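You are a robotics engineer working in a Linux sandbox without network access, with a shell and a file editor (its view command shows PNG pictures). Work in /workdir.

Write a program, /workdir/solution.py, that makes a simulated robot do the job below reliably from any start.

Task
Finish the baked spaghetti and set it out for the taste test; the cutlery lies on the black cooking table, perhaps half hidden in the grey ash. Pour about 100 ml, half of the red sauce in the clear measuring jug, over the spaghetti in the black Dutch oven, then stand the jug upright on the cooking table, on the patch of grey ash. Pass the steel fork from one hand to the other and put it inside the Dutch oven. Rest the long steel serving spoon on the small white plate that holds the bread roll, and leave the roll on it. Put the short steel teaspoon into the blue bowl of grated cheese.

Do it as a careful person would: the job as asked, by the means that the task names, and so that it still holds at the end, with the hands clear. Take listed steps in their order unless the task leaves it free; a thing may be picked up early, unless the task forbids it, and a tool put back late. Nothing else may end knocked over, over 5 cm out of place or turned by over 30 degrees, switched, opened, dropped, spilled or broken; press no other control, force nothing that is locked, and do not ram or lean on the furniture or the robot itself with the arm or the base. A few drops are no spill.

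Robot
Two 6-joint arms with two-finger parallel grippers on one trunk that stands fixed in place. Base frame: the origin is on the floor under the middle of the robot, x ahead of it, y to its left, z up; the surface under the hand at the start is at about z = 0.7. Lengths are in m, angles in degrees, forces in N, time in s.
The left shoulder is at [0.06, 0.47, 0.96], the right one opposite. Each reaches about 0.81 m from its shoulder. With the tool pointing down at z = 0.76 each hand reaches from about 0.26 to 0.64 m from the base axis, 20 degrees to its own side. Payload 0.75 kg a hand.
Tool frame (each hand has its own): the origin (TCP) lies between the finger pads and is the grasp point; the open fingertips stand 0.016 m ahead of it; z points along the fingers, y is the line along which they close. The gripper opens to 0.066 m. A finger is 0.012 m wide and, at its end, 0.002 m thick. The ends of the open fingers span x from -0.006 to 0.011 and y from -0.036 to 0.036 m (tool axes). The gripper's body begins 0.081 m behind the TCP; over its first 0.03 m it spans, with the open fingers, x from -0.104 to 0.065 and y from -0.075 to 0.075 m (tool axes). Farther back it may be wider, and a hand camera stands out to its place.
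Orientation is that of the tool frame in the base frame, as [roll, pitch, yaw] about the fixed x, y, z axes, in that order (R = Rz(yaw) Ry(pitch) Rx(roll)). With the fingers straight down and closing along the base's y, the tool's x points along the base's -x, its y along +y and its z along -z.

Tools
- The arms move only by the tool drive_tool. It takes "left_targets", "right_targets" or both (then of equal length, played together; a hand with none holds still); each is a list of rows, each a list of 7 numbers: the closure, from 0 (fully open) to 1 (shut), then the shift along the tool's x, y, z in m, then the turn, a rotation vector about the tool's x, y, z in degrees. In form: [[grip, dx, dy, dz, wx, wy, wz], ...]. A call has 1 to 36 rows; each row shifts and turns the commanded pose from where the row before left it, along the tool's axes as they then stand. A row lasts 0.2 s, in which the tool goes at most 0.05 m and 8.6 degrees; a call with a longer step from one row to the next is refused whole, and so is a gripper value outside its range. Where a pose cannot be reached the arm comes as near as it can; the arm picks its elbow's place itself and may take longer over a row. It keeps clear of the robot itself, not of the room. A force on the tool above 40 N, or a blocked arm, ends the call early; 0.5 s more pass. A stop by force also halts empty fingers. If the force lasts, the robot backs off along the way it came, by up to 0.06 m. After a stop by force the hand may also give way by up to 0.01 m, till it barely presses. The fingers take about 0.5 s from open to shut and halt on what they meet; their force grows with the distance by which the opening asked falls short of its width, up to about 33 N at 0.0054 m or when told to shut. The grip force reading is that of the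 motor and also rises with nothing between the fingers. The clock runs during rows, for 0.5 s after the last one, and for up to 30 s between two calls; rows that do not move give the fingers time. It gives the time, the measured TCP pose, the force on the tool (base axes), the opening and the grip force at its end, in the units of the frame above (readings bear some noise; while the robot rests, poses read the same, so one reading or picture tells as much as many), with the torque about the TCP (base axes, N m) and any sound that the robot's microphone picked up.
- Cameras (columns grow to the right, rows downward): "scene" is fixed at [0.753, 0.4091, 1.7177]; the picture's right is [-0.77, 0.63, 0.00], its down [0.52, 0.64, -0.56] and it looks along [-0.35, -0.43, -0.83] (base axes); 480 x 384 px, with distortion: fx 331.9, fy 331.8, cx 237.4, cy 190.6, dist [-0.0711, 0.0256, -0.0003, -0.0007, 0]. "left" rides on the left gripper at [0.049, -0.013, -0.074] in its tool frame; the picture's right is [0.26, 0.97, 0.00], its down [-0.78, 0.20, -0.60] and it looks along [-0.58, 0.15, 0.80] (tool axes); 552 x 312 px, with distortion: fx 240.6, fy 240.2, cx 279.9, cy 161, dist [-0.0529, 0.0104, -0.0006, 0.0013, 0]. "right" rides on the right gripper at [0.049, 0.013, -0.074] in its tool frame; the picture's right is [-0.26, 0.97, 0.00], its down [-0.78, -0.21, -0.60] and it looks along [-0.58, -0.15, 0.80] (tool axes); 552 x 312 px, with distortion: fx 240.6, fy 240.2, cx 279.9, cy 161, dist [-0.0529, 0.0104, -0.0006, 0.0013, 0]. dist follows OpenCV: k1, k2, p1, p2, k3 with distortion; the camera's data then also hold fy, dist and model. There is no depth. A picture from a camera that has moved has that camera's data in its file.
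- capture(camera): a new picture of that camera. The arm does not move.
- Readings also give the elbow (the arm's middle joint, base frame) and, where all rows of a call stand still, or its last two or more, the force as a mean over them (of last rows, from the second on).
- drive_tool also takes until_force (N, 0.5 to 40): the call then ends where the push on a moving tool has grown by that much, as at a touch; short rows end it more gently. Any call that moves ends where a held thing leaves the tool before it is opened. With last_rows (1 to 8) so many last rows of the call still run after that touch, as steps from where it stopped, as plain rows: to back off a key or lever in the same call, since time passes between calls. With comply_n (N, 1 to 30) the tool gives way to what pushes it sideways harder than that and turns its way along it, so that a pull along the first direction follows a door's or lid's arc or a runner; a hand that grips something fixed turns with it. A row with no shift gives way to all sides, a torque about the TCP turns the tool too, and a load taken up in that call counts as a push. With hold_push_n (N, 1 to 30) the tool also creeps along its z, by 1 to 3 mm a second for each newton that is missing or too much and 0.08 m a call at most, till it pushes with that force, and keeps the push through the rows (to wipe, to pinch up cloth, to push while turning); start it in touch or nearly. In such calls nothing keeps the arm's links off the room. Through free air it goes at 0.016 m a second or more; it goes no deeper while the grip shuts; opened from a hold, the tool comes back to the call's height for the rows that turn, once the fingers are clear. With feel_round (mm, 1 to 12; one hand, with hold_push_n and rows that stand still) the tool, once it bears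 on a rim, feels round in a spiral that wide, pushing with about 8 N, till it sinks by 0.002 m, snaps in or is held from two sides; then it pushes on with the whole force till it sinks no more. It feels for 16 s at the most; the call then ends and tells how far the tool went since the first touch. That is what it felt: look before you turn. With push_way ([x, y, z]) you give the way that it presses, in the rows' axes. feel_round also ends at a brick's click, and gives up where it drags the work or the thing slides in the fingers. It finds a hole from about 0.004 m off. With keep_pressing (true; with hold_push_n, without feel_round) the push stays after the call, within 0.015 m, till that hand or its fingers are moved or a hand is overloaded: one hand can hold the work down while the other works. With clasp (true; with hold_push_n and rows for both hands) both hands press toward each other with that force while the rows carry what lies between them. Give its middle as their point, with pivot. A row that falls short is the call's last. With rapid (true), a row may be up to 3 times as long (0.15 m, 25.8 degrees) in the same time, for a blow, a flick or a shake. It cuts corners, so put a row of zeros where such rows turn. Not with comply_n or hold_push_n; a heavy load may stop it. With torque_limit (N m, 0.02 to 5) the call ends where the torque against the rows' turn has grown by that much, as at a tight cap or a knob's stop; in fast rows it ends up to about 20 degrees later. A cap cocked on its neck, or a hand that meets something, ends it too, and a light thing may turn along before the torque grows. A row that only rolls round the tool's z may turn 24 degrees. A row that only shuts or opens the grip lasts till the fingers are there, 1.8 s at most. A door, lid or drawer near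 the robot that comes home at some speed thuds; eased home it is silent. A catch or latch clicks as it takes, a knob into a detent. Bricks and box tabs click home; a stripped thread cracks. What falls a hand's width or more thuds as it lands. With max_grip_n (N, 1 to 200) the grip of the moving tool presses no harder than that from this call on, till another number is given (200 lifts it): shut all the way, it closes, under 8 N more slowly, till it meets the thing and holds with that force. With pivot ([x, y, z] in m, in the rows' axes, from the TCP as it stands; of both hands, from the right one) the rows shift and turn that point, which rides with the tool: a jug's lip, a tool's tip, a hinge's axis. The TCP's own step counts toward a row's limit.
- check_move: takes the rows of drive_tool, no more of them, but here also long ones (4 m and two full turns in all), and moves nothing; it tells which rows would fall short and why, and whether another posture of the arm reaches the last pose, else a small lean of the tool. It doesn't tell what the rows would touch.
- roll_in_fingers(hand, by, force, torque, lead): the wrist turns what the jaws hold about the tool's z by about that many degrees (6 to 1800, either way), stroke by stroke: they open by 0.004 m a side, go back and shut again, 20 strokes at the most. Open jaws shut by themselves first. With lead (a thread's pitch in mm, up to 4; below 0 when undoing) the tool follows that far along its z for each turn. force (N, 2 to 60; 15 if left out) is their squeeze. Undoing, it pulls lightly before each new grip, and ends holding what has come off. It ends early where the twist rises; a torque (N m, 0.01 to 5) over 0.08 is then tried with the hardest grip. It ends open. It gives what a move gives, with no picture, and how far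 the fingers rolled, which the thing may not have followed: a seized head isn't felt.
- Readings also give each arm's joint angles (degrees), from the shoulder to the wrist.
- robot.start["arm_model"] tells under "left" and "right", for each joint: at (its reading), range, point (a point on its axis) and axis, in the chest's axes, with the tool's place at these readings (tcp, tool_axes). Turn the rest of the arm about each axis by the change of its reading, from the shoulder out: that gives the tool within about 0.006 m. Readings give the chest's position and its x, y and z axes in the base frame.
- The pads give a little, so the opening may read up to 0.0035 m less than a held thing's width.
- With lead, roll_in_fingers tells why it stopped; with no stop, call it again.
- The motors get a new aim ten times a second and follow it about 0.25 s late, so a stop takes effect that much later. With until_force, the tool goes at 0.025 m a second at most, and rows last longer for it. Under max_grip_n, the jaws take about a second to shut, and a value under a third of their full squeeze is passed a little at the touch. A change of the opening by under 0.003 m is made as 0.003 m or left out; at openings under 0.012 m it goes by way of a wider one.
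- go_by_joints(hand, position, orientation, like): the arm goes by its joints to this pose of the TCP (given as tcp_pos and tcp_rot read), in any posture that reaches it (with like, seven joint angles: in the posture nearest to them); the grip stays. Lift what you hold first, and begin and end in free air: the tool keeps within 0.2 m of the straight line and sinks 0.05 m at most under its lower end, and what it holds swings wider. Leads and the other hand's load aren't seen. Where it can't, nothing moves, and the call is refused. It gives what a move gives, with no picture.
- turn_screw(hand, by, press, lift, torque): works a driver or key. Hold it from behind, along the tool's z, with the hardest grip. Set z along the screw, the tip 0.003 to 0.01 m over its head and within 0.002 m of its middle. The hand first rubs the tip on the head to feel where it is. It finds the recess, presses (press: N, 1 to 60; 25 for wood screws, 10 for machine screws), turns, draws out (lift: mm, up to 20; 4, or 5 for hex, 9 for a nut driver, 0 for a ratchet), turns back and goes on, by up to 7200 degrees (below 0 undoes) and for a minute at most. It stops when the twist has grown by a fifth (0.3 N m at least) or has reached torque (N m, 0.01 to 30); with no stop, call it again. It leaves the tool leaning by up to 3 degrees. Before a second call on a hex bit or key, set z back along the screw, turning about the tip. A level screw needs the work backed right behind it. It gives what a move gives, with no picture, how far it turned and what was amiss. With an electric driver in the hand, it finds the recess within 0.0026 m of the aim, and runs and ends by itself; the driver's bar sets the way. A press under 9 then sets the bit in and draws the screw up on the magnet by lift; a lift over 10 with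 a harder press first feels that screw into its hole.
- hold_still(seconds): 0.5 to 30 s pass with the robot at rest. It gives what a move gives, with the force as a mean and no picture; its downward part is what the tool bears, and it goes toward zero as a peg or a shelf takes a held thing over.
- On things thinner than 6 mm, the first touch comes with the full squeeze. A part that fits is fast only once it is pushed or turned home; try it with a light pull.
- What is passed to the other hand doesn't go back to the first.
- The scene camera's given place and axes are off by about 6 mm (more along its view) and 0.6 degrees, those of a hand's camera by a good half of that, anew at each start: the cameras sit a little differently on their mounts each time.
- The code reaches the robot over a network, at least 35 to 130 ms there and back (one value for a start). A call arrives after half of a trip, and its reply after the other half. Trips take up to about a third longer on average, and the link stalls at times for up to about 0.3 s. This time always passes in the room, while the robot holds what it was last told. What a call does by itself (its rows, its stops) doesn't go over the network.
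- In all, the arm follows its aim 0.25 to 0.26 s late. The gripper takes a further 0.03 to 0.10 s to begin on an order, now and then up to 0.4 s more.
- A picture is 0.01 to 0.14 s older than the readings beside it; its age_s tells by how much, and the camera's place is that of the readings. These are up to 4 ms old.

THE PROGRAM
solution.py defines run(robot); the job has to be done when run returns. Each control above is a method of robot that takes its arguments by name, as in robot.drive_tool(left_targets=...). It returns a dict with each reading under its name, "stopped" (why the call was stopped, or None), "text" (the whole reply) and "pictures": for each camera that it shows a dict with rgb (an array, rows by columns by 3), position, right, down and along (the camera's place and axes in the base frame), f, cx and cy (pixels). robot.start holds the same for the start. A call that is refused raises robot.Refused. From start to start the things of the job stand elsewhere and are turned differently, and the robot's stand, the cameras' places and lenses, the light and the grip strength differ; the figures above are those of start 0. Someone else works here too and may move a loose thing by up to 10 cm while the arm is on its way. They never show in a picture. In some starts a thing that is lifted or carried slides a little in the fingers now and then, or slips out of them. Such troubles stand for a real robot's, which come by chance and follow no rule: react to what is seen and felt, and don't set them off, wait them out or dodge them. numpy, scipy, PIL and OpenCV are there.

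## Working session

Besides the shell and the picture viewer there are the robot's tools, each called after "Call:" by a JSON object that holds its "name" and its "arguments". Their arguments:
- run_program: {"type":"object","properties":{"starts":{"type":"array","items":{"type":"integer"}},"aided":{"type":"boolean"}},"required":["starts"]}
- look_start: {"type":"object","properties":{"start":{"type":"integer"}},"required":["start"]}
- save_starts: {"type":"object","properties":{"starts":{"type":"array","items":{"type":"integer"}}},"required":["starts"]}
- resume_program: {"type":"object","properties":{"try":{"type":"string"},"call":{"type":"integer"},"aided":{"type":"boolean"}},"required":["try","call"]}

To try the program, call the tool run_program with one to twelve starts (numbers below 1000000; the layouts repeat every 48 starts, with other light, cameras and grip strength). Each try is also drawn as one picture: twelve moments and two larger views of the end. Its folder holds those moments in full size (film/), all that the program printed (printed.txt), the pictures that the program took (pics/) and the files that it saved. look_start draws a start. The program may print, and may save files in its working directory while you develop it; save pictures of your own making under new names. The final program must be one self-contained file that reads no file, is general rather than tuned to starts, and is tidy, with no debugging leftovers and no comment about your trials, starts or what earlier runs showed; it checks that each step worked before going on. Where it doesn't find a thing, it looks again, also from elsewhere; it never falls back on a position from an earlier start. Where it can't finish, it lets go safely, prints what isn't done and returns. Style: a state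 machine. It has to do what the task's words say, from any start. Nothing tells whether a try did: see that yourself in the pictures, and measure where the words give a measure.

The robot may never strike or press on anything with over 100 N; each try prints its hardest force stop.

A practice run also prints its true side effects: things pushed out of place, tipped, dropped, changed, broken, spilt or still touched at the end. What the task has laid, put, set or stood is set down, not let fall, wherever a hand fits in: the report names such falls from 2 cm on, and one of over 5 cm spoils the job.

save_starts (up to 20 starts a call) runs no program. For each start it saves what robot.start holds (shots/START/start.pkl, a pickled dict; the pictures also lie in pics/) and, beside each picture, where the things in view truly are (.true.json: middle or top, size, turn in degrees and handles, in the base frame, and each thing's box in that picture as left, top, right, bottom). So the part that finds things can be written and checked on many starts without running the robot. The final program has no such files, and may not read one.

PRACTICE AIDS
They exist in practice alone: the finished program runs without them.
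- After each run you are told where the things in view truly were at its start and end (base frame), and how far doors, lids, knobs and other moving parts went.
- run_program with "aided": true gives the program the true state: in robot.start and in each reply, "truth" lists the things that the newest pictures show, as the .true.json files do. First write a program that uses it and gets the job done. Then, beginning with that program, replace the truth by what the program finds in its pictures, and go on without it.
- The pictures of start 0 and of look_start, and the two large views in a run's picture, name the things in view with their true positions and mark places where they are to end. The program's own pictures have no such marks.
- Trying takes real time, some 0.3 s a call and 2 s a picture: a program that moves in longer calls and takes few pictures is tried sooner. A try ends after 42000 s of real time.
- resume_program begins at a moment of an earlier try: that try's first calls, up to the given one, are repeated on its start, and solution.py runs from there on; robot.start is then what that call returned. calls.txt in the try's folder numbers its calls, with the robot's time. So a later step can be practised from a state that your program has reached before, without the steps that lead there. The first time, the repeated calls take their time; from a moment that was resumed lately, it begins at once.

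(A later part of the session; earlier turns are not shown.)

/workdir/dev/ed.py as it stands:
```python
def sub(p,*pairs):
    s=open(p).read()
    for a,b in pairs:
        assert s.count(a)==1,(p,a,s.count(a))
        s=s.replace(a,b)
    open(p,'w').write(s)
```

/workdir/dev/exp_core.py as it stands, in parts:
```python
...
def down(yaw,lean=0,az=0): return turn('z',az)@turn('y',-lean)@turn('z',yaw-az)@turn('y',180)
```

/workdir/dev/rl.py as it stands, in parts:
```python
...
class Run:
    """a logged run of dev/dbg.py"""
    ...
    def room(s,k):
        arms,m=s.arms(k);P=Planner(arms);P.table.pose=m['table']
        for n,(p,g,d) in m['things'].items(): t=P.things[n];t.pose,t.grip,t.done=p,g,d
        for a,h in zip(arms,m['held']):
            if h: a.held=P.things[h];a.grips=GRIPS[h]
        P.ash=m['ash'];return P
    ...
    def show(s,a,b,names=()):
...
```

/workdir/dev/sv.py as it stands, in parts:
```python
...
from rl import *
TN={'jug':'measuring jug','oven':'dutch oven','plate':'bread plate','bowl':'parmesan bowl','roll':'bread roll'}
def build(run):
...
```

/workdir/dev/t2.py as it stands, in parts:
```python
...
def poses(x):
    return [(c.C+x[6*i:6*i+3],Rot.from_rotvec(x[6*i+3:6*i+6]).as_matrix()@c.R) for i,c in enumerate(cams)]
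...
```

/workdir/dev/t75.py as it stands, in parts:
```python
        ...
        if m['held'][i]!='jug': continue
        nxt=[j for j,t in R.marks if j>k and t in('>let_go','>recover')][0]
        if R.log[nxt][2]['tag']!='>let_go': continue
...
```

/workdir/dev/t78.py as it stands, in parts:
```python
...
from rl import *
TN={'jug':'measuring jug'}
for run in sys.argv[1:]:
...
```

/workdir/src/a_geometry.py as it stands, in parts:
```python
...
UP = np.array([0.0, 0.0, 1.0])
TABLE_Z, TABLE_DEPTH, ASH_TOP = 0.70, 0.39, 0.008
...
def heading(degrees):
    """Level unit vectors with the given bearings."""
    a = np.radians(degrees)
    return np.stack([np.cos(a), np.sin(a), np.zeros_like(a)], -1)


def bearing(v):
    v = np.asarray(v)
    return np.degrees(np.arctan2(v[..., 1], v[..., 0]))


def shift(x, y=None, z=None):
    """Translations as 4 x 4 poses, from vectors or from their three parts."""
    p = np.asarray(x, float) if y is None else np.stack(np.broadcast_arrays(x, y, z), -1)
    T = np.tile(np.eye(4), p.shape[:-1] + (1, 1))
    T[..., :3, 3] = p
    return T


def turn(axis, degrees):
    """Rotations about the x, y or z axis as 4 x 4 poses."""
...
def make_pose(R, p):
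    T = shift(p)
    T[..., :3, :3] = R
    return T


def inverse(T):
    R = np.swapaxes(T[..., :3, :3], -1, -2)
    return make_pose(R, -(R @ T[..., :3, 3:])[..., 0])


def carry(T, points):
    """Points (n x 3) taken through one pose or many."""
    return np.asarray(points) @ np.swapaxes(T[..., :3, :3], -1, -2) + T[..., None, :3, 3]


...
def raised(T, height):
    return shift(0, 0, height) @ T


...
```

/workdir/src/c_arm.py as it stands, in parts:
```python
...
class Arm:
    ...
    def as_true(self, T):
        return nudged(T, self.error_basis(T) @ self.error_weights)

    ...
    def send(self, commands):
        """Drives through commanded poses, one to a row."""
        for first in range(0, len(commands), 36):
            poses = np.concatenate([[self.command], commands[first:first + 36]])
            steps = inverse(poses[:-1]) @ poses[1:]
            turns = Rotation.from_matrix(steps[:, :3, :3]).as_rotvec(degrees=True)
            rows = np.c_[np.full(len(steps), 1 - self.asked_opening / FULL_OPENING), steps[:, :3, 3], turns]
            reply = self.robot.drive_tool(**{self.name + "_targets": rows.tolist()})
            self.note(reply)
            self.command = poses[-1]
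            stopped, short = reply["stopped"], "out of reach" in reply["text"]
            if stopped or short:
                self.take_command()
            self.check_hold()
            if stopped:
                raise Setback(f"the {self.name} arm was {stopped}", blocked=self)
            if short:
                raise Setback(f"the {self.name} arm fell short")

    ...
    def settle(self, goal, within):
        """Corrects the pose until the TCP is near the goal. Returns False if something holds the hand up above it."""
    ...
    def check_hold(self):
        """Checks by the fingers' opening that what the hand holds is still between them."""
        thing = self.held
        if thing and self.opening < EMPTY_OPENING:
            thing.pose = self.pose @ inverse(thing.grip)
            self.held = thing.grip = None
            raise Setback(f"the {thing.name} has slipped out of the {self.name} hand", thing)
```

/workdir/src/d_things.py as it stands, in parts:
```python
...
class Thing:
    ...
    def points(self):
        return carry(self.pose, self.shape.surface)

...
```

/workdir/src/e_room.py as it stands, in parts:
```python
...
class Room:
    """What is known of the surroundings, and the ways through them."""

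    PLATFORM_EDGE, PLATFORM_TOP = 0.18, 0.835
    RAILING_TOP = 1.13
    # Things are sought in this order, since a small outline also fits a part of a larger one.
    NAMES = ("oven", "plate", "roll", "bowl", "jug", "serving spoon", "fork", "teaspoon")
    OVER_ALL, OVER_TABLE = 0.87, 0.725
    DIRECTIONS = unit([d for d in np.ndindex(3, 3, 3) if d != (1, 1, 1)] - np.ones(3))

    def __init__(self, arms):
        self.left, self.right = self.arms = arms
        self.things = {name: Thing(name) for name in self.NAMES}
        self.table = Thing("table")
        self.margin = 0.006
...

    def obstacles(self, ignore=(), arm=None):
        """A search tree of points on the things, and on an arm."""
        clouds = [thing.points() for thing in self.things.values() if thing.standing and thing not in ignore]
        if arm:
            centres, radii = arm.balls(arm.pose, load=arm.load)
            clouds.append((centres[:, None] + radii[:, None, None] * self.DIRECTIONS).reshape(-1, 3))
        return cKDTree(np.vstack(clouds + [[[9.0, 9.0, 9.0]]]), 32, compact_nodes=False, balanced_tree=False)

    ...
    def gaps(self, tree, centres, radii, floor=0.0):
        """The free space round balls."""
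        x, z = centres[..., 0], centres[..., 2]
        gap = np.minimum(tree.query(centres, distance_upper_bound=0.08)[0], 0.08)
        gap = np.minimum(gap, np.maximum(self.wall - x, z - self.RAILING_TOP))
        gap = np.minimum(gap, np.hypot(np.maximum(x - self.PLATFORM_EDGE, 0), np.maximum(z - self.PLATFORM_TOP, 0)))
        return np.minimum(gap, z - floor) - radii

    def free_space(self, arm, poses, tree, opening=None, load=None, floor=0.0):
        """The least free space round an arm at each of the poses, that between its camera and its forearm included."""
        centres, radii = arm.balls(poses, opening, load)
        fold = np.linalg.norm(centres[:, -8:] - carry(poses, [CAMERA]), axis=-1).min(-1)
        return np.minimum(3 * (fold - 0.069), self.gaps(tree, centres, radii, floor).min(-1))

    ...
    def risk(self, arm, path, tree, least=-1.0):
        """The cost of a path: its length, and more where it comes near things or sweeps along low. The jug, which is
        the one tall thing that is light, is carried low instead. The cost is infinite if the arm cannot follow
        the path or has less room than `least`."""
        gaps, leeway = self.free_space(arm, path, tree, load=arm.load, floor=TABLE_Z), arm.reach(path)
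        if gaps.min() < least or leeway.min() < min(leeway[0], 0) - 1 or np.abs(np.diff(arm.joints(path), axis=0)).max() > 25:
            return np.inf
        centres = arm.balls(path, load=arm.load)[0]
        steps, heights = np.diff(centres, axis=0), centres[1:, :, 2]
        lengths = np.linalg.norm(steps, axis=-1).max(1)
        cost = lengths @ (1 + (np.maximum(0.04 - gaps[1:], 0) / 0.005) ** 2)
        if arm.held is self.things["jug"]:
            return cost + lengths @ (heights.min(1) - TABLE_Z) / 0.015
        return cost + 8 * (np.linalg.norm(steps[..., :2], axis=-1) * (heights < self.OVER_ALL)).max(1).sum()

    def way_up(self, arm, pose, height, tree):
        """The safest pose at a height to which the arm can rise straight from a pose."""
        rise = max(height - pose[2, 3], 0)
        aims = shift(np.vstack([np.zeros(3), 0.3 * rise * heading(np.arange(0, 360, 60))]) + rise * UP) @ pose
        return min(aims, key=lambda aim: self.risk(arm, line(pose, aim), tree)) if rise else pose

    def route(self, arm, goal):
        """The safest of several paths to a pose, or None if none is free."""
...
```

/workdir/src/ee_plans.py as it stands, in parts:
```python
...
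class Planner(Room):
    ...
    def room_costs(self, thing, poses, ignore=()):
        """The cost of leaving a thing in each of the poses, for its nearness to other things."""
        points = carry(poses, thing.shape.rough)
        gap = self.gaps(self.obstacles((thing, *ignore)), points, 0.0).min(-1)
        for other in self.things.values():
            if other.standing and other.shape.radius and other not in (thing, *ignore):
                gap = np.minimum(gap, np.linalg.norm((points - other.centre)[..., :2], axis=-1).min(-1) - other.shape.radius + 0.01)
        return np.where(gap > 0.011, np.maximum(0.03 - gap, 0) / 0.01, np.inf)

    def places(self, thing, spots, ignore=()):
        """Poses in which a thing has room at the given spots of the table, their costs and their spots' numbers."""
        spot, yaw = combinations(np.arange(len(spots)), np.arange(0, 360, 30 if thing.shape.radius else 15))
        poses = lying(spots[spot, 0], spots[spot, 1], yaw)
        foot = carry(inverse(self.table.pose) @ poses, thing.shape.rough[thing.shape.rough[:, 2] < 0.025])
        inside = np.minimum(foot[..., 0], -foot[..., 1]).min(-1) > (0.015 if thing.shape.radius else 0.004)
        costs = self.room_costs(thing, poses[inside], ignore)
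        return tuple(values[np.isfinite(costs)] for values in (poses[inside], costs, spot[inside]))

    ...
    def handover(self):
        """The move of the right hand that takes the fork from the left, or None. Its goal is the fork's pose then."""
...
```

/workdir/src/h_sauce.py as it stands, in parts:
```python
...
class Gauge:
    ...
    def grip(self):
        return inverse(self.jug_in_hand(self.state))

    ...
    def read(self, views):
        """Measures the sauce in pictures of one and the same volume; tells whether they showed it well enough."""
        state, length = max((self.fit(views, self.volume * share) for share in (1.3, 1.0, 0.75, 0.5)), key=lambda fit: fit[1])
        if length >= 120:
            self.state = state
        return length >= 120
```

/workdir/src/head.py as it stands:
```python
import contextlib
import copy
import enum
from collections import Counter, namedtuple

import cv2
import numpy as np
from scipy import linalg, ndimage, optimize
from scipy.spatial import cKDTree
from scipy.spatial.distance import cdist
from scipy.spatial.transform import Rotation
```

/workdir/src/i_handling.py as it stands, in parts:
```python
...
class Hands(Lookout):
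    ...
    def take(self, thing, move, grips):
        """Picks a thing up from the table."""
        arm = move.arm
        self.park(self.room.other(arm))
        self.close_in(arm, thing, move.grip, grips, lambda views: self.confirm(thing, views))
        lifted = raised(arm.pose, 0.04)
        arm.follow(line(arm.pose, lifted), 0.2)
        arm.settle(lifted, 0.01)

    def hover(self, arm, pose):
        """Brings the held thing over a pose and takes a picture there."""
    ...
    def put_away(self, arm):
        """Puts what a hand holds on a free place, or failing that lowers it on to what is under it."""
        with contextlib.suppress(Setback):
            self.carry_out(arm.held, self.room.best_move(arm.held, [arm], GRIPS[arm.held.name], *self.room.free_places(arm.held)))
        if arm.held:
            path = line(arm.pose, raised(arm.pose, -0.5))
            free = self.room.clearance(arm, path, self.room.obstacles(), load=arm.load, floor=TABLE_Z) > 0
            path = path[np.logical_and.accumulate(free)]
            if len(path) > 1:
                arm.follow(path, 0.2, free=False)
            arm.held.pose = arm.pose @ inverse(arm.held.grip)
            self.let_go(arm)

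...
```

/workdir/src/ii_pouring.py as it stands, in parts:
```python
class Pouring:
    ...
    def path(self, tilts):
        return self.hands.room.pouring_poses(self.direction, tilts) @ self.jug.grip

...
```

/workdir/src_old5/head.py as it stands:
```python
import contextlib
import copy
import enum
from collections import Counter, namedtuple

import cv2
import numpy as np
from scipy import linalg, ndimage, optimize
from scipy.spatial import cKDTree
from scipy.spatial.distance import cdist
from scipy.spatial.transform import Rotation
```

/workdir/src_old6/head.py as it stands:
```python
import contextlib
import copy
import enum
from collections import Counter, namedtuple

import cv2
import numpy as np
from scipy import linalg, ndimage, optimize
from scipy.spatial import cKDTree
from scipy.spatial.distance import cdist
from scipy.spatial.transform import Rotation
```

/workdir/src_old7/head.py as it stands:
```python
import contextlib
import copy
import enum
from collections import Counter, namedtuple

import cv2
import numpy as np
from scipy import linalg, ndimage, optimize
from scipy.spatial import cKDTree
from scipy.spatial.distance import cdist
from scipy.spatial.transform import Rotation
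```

View /workdir/runs/029_start66/film.png

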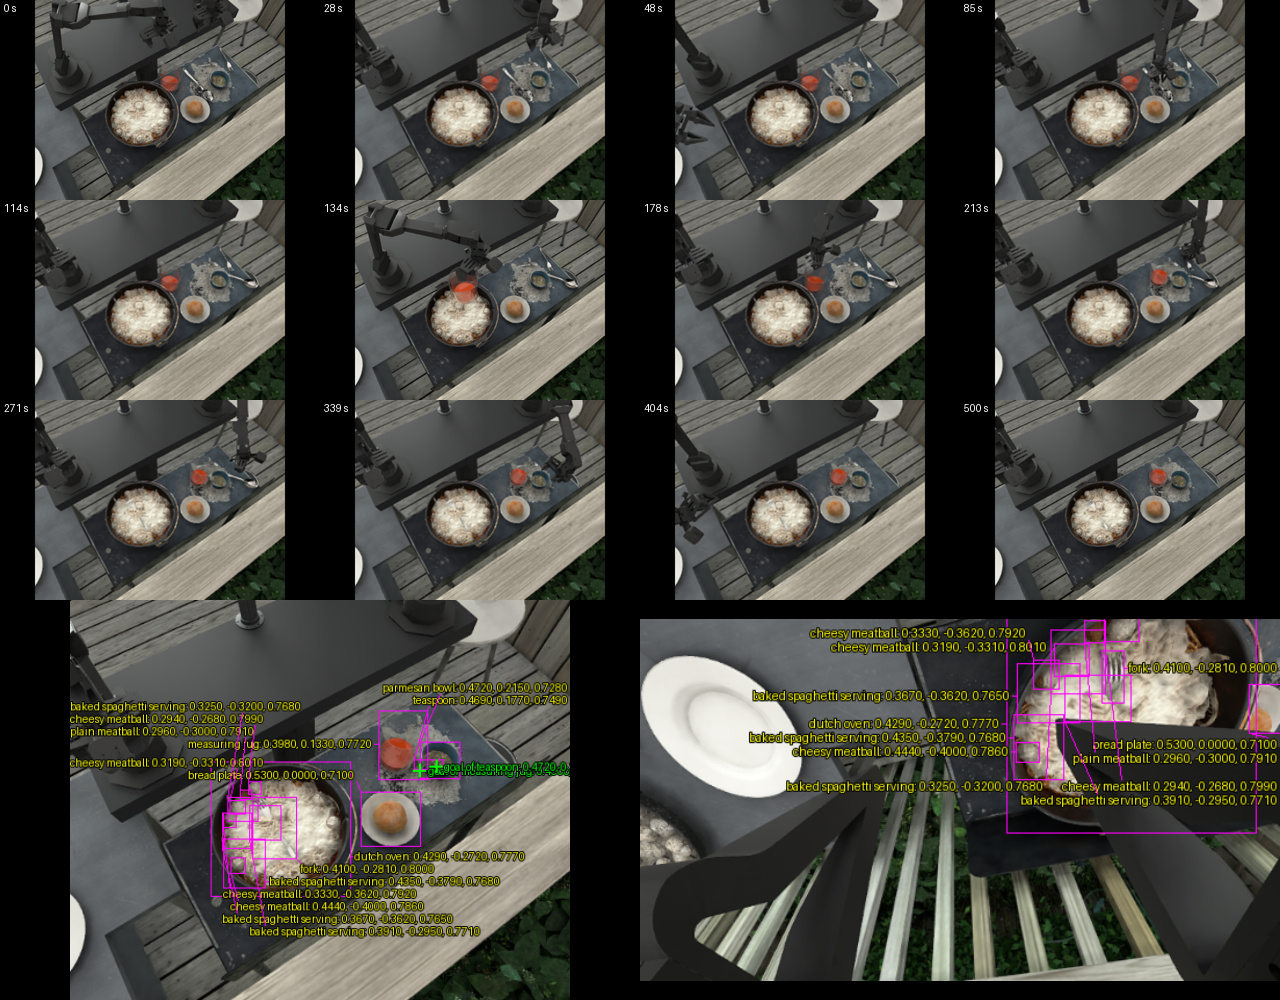

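```bash
cd /workdir/dev; export OMP_NUM_THREADS=1 OPENBLAS_NUM_THREADS=1; cat > t79.py <<'E'
from rl import *
R=Run(sys.argv[1]);k=int(sys.argv[2]);n,a,r=R.log[k];print(r['text'][:420]);print([ (kk,v) for kk,v in r.items() if 'sound' in kk])
P=R.room(k-1);arm=[x for x in P.arms if x.held][0];th=arm.held;print(np.round(th.grip[:3,3]*1e3),P.table.centre)
T=arm.read.copy();tree=P.obstacles()
for i,row in enumerate(np.array(a[arm.name+'_targets'])):
    T=T@make_pose(Rotation.from_rotvec(row[4:],degrees=True).as_matrix(),row[1:4]);t=arm.as_true(T);p=t@inverse(th.grip)
    if i%2==0: print(i,np.round(t[:3,3]*1e3),'yaw%.0f pitch%.0f roll%.0f'%(bearing(p[:3,0]),np.degrees(np.arcsin(p[2,0])),np.degrees(np.arcsin(p[2,1]))),'gap %.0f'%(P.gaps(tree,carry(p,th.shape.surface),0.0).min()*1e3))
E
python3 t79.py 029_start66 242; python3 - <<'E'
from rl import *
import os
o=[]
for run in sorted(os.listdir('../runs')):
    if run[:3] not in('019','021','022','027','028','029') or not os.path.exists(f'../runs/{run}/log.pkl'): continue
    R=Run(run);last={};TN={'jug':'measuring jug'};held=[]
    for k,(n,a,r) in enumerate(R.log):
        if n=='mark':
            for h in r['held']:
                if h: last.pop(TN.get(h,h),None)
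            held=[TN.get(h,h) for h in r['held']];continue
        for t in r.get('truth') or []:
            nm=t['name']
            if nm in('measuring jug','dutch oven','fork','serving spoon','teaspoon','bread plate','parmesan bowl') and k>1 and nm not in held:
                c=np.array(t['centre'])
                if nm in last and np.linalg.norm(c-last[nm])>.02: o.append(f'{run[1:].replace("_start",":")} {nm[:8]} {np.linalg.norm(c-last[nm])*1e3:.0f}')
                last[nm]=c
print(' | '.join(o))
E
```

```text
clock: 287.9
left_tcp_pos: [0.4744, 0.0006, 0.8128]
left_tcp_rot: [179.5, 20.0, 90.8]
left_force: [4.9, -3.2, 5.6]
left_ft_torque: [0.49, 0.2, -0.12]
left_gripper_width: 0.0
left_grip_force: 33.0
left_joint angles: [44.3, 57.0, 0.0, 47.1, 15.4, 62.1, -50.5]
left_elbow: [0.2631, 0.272, 1.074]
right_tcp_pos: [0.2794, -0.4751, 1.1278]
right_tcp_rot: [-176.0, 1.6, -177.9]
right_force: [2.4, 0.3, 0.1]
right_ft_torque: [0.
[]
[26.  0. 24.] [0.3 0.4 0.7]
0 [522. 339. 771.] yaw31 pitch0 roll0 gap 20
2 [510. 338. 815.] yaw31 pitch0 roll0 gap 36
4 [495. 338. 868.] yaw31 pitch0 roll0 gap 51
6 [485. 332. 917.] yaw29 pitch1 roll-1 gap 59
8 [483. 304. 896.] yaw19 pitch-1 roll1 gap 55
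10 [482. 276. 896.] yaw9 pitch-1 roll0 gap 52
12 [480. 248. 896.] yaw-0 pitch-1 roll-0 gap 52
14 [479. 220. 895.] yaw-10 pitch-1 roll-1 gap 45
16 [478. 193. 895.] yaw-20 pitch-1 roll-1 gap 37
18 [476. 165. 894.] yaw-30 pitch-1 roll-2 gap 33
20 [475. 137. 894.] yaw-40 pitch-0 roll-2 gap 29
22 [474. 110. 894.] yaw-50 pitch0 roll-2 gap 27
24 [472.  82. 893.] yaw-60 pitch1 roll-2 gap 25
26 [471.  54. 893.] yaw-70 pitch1 roll-3 gap 23
28 [470.  26. 892.] yaw-80 pitch2 roll-3 gap 21
30 [469.   0. 892.] yaw-89 pitch2 roll-3 gap 22
32 [465.  -1. 842.] yaw-90 pitch2 roll-3 gap 2
34 [464.   1. 796.] yaw-89 pitch2 roll-3 gap 13
19:12 serving  29 | 22:14 serving  73 | 22:3 teaspoon 86 | 22:9 bread pl 98 | 27:65 serving  87 | 27:72 serving  46 | 27:89 teaspoon 89 | 28:117 teaspoon 101 | 28:127 fork 55 | 28:128 teaspoon 68 | 29:130 teaspoon 75 | 29:140 fork 29 | 29:66 serving  525 | 29:66 serving  1139 | 29:72 serving  31
```

```bash
cd /workdir/dev; export OMP_NUM_THREADS=1 OPENBLAS_NUM_THREADS=1; python3 - <<'E'
from rl import *
R=Run('029_start66');print(R.log[242][2]['text'][-260:]);print(R.log[244][2]['text'][-200:]);R.show(244,256,('serving spoon',))
E
cat > t80.py <<'E'
# least gap of the load to the things along all carries
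from rl import *
for run in sys.argv[1:]:
    R=Run(run);o=''
    for k,t in R.marks:
        if t!='>put': continue
        P=R.room(k);arm=[a for a in P.arms if a.held][0];th=arm.held
        nxt=[j for j,t in R.marks if j>k and t in('>let_go','>recover')][0]
        if R.log[nxt][2]['tag']!='>let_go': continue
        p,g,_=R.log[nxt][2]['things'][th.name]
        for n in ('oven','jug'):
            T=P.things[n]
            if T is th or (th.name,n)==('fork','oven'): continue
            d=cdist(carry(p,th.shape.surface)[:,:2],T.points()[:,:2]).min()
            if d<.015: o+=f' {th.name[:4]}-{n}{d*1e3:.0f}'
    if o: print(run[2:].replace('start',''),o,end=' | ')
E
python3 t80.py $(cd ../runs; ls -d 027* 028* 029*)
```

```text
 angles: [2.3, -26.0, 0.0, 102.3, -4.1, 102.2, -0.7]
right_elbow: [-0.0179, -0.4729, 1.256]
left joints allow a turn about the tool's z of: [120.0, -220.0]
chest position: [-0.0001, -0.0001, 0.96]
chest axes: [[1.0, 0.0, 0.0], [0.0, 1.0, 0.0], [0.0, 0.0, 1.0]]
lbow: [-0.0179, -0.4729, 1.256]
left joints allow a turn about the tool's z of: [120.0, -220.0]
chest position: [-0.0001, -0.0001, 0.96]
chest axes: [[1.0, 0.0, 0.0], [0.0, 1.0, 0.0], [0.0, 0.0, 1.0]]
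244 driv l 8 [475  29 878] [ 18 -18  -5] 0.0  
245 <recover
246 >seek
247 driv l 19 [ 274  471 1127] [12 -1  6] 0.0  
248 driv r 19 [296 -62 899] [1 3 6] 0.066  
249 cap r 1 serving[ 248  462 1146]t86y-1.0
250 driv r 16 [522 -68 953] [-20 -18  -6] 0.066  
251 cap r 1 serving[ 248  462 1146]t86y-1.0
252 driv r 12 [372  86 961] [ -7 -27  -3] 0.066  
253 cap r 1 serving[ 247  463 1146]t86y-1.0
254 driv r 36 [ 279 -474 1123] [10  2  7] 0.066  
255 driv l 12 [315 318 885] [3 0 6] 0.066  
7_57  serv-jug15 | 8_118  serv-oven6 | 8_133  serv-oven7 | 9_141  serv-oven1 | 9_66  teas-jug0 | 
```

```bash
cd /workdir; export OMP_NUM_THREADS=1 OPENBLAS_NUM_THREADS=1; rm -rf src_old8; cp -r src src_old8; python3 - <<'E'
import sys;sys.path.insert(0,'dev')
from ed import sub
sub('src/e_room.py',('''        """The cost of a path: its length, and more where it comes near things or sweeps along low. The jug, which is
        the one tall thing that is light, is carried low instead. The cost is infinite if the arm cannot follow
        the path or has less room than `least`."""
''','''        """The cost of a path: its length, and more where it comes near things. An empty hand should not sweep along low;
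        a load should stay low and well over the table. The cost is infinite if the arm cannot follow the path
        or has less room than `least`."""
'''),('''        if arm.held is self.things["jug"]:
            return cost + lengths @ (heights.min(1) - TABLE_Z) / 0.015
''','''        if arm.held:
            drops = heights.min(1) - TABLE_Z
            return cost + lengths @ (drops / 0.025 + np.maximum(0.03 + drops / 2 - self.inset(path[1:, :3, 3]), 0) / 0.008)
'''),('''    def obstacles(self''','''    def inset(self, points):
        """How far points lie within the near and the left edge of the table."""
        local = carry(inverse(self.table.pose), points)
        return np.minimum(local[..., 0], -local[..., 1])

    def obstacles(self'''),
('''        aims = shift(np.vstack([np.zeros(3), 0.3 * rise * heading(np.arange(0, 360, 60))]) + rise * UP) @ pose
''','''        slopes = np.vstack([np.zeros(3), 0.3 * heading(np.arange(0, 360, 60)), 0.8 * heading(np.array([-90, -45, 0]))])
        aims = shift(rise * (UP + slopes)) @ pose
'''))
sub('src/ee_plans.py',('''        """The cost of leaving a thing in each of the poses, for its nearness to other things."""
        points = carry(poses, thing.shape.rough)
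        gap = self.gaps(self.obstacles((thing, *ignore)), points, 0.0).min(-1)
''','''        """The cost of leaving a thing in each of the poses, for its nearness to other things there and on the way down."""
        rough = thing.shape.rough
        points = carry(poses, rough if thing.shape.radius else np.vstack([rough, rough + 0.115 * UP]))
        gap = self.gaps(self.obstacles((thing, *ignore)), points, 0.0).min(-1)
'''),('''        foot = carry(inverse(self.table.pose) @ poses, thing.shape.rough[thing.shape.rough[:, 2] < 0.025])
        inside = np.minimum(foot[..., 0], -foot[..., 1]).min(-1) > (0.015 if thing.shape.radius else 0.004)
        costs = self.room_costs(thing, poses[inside], ignore)
''','''        foot = carry(poses, thing.shape.rough[thing.shape.rough[:, 2] < 0.025])
        inside = self.inset(foot).min(-1) > (0.015 if thing.shape.radius else 0.004)
        costs = self.room_costs(thing, poses[inside], ignore) + np.maximum(0.07 - self.inset(poses[inside, :3, 3]), 0) / 0.03
'''))
sub('src/c_arm.py',('''            self.check_hold()
            if stopped:
''','''            if stopped:
                self.check_hold()
'''),('''            self.held = thing.grip = None
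''','''            self.held, thing.grip, self.asked_opening = None, None, self.grips.release
'''))
sub('src/i_handling.py',('''        arm.settle(lifted, 0.01)
''','''        arm.settle(lifted, 0.01)
        arm.check_hold()
'''))
E
cat > dev/t74.py <<'E'
# routes of loads: highest level, least gap, worst overhang
from rl import *
import time
D={}
for run in sys.argv[1:]:
    R=Run(run);o=''
    for k,t in R.marks:
        if t not in('>put','>pass_fork'): continue
        P=R.room(k);arm=[a for a in P.arms if a.held][0];th=arm.held
        nxt=[j for j,t in R.marks if j>k and t in('>let_go','>recover','>grasp')][0]
        other=P.other(arm);other.read=shift(.28,other.shoulder[1],1.12)@turn('y',180)
        if t=='>pass_fork': goal=P.handover().goal@th.grip
        elif R.log[nxt][2]['tag']!='>let_go': continue
        else: p,g,_=R.log[nxt][2]['things'][th.name];goal=raised(p@g,.045 if th.name=='jug' else .075)
        t0=time.process_time();path=P.route(arm,goal);dt=time.process_time()-t0
        if path is None: o+=' NONE';continue
        low=carry(path,arm.load)[...,2].min(1)-TABLE_Z
        tree=P.obstacles(arm=other);gap=P.free_space(arm,path,tree,load=arm.load)
        l=carry(inverse(P.table.pose),path[:,:3,3]);ins=np.minimum(l[:,0],-l[:,1]);over=(.03+low/2-ins)
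        D.setdefault((th.name[:4],arm.name[0],t[1:4]),[]).append([low.max()*1e3,(gap.min()-min(gap[0],gap[-1],.04))*1e3,gap.min()*1e3,over.max()*1e3,dt*1e3])
for k,v in D.items(): print(k,len(v),*[f'{n} {np.round(np.percentile(np.array(v)[:,i],[0,10,50,90,100])).astype(int)}' for i,n in enumerate(('top','loss','gap','over','ms'))])
E
cd dev; grep -n "src" lib.py | head -3; python3 t74.py $(cd ../runs; ls -d 028* 029*)
```

```text
2:for f in ['/workdir/src/head.py']+sorted(glob.glob('/workdir/src/[a-y]*_*.py')): exec(compile(open(f).read(),f,'exec'))
('teas', 'l', 'put') 39 top [ 76  76 142 223 237] loss [-7  0  0  2  2] gap [ 4  6 15 42 42] over [-73 -36  10  75 115] ms [218 249 287 415 514]
('jug', 'r', 'put') 24 top [195 195 199 233 238] loss [-22 -17  -2   0   0] gap [18 23 34 39 40] over [-31  -1  47  81 114] ms [ 95 203 328 517 559]
('jug', 'l', 'put') 27 top [ 45  54  68 106 287] loss [-10   0   0   2   2] gap [-1 17 30 42 42] over [-64 -43  -1  23 284] ms [ 97 121 176 315 370]
('fork', 'l', 'pas') 24 top [151 187 227 233 269] loss [-19 -13  -3   0   2] gap [-4 15 26 34 42] over [ 12  30  65 129 138] ms [188 222 262 346 369]
('fork', 'r', 'put') 22 top [208 224 229 238 274] loss [-31 -30 -14   2   2] gap [ 9 10 24 42 42] over [-101  -19   61  111  134] ms [ 89 162 215 255 269]
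('serv', 'l', 'put') 29 top [ 77  77  88 195 218] loss [0 0 0 0 0] gap [-2  6 14 25 34] over [-144 -105  -74    2   41] ms [269 285 315 517 602]
('serv', 'r', 'put') 1 top [188 188 188 188 188] loss [0 0 0 0 0] gap [18 18 18 18 18] over [-10 -10 -10 -10 -10] ms [554 554 554 554 554]
```

```bash
cd /workdir/dev; export OMP_NUM_THREADS=1 OPENBLAS_NUM_THREADS=1; sed -i "2s#.*#import os;SRC=os.environ.get('SRC','/workdir/src')\nfor f in [SRC+'/head.py']+sorted(glob.glob(SRC+'/[a-y]*_*.py')): exec(compile(open(f).read(),f,'exec'))#" lib.py; SRC=/workdir/src_old8 python3 t74.py $(cd ../runs; ls -d 028* 029*) & python3 t30.py $(seq 0 47) > t30.out; wait; grep -c . t30.out; grep -E "NONE|NO|LOOP" t30.out; sed -n '19p;23p;38p;46p' t30.out
```

```text
('teas', 'l', 'put') 39 top [ 76 176 210 244 275] loss [-5  0  0  2  2] gap [ 4  6 15 42 42] over [  3  13  60 117 153] ms [182 270 327 423 501]
('jug', 'r', 'put') 24 top [195 195 210 220 226] loss [-18 -14  -1   0   1] gap [22 25 37 40 41] over [-31   4  80 108 136] ms [137 168 273 387 429]
('jug', 'l', 'put') 27 top [ 45  45  65 106 287] loss [-10   0   0   2   2] gap [-1 17 30 42 42] over [-64 -43  -1  25 284] ms [ 88  89 144 253 317]
('fork', 'l', 'pas') 24 top [227 227 245 268 272] loss [0 0 0 2 2] gap [-4 19 32 42 42] over [ 61  71 129 163 212] ms [242 253 321 403 454]
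('fork', 'r', 'put') 22 top [222 225 250 278 313] loss [-3  0  2  2  2] gap [34 37 42 42 42] over [-101   21   87  140  174] ms [162 165 191 239 308]
('serv', 'l', 'put') 29 top [ 77 174 192 251 274] loss [-10   0   0   0   0] gap [-2  6 13 25 34] over [-94 -54  -6  44  81] ms [210 308 356 452 573]
('serv', 'r', 'put') 1 top [253 253 253 253 253] loss [0 0 0 0 0] gap [18 18 18 18 18] over [5 5 5 5 5] ms [566 566 566 566 566]
0Traceback (most recent call last):
  File "/workdir/dev/t30.py", line 62, in <module>
    for n in map(int,sys.argv[1:]): print(plan(n),flush=True)
                                          ~~~~^^^
  File "/workdir/dev/t30.py", line 25, in plan
    t0=time.time();P,spots,cov=world(n);L,R=P.arms;J=P.things['jug'];s=f'{n:2d}'
                               ~~~~~^^^
  File "/workdir/dev/t30.py", line 4, in world
    st=pickle.load(open(f'shots/{n}/start.pkl','rb'));T={}
                   ~~~~^^^^^^^^^^^^^^^^^^^^^^^^^^^^^
FileNotFoundError: [Errno 2] No such file or directory: 'shots/0/start.pkl'
```

```bash
cd /workdir && ls && wc -l src/*.py
```

```text
__pycache__
dev
pics
runs
shots
solution.py
src
src_old1
src_old2
src_old3
src_old4
src_old5
src_old6
src_old7
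src_old8
start0
   108 src/a_geometry.py
   324 src/b_views.py
   284 src/c_arm.py
   250 src/d_things.py
   177 src/e_room.py
   263 src/ee_plans.py
   200 src/f_finding.py
   193 src/g_watch.py
   107 src/h_sauce.py
    13 src/head.py
   169 src/i_handling.py
    45 src/ii_pouring.py
   194 src/j_job.py
  2327 total
```

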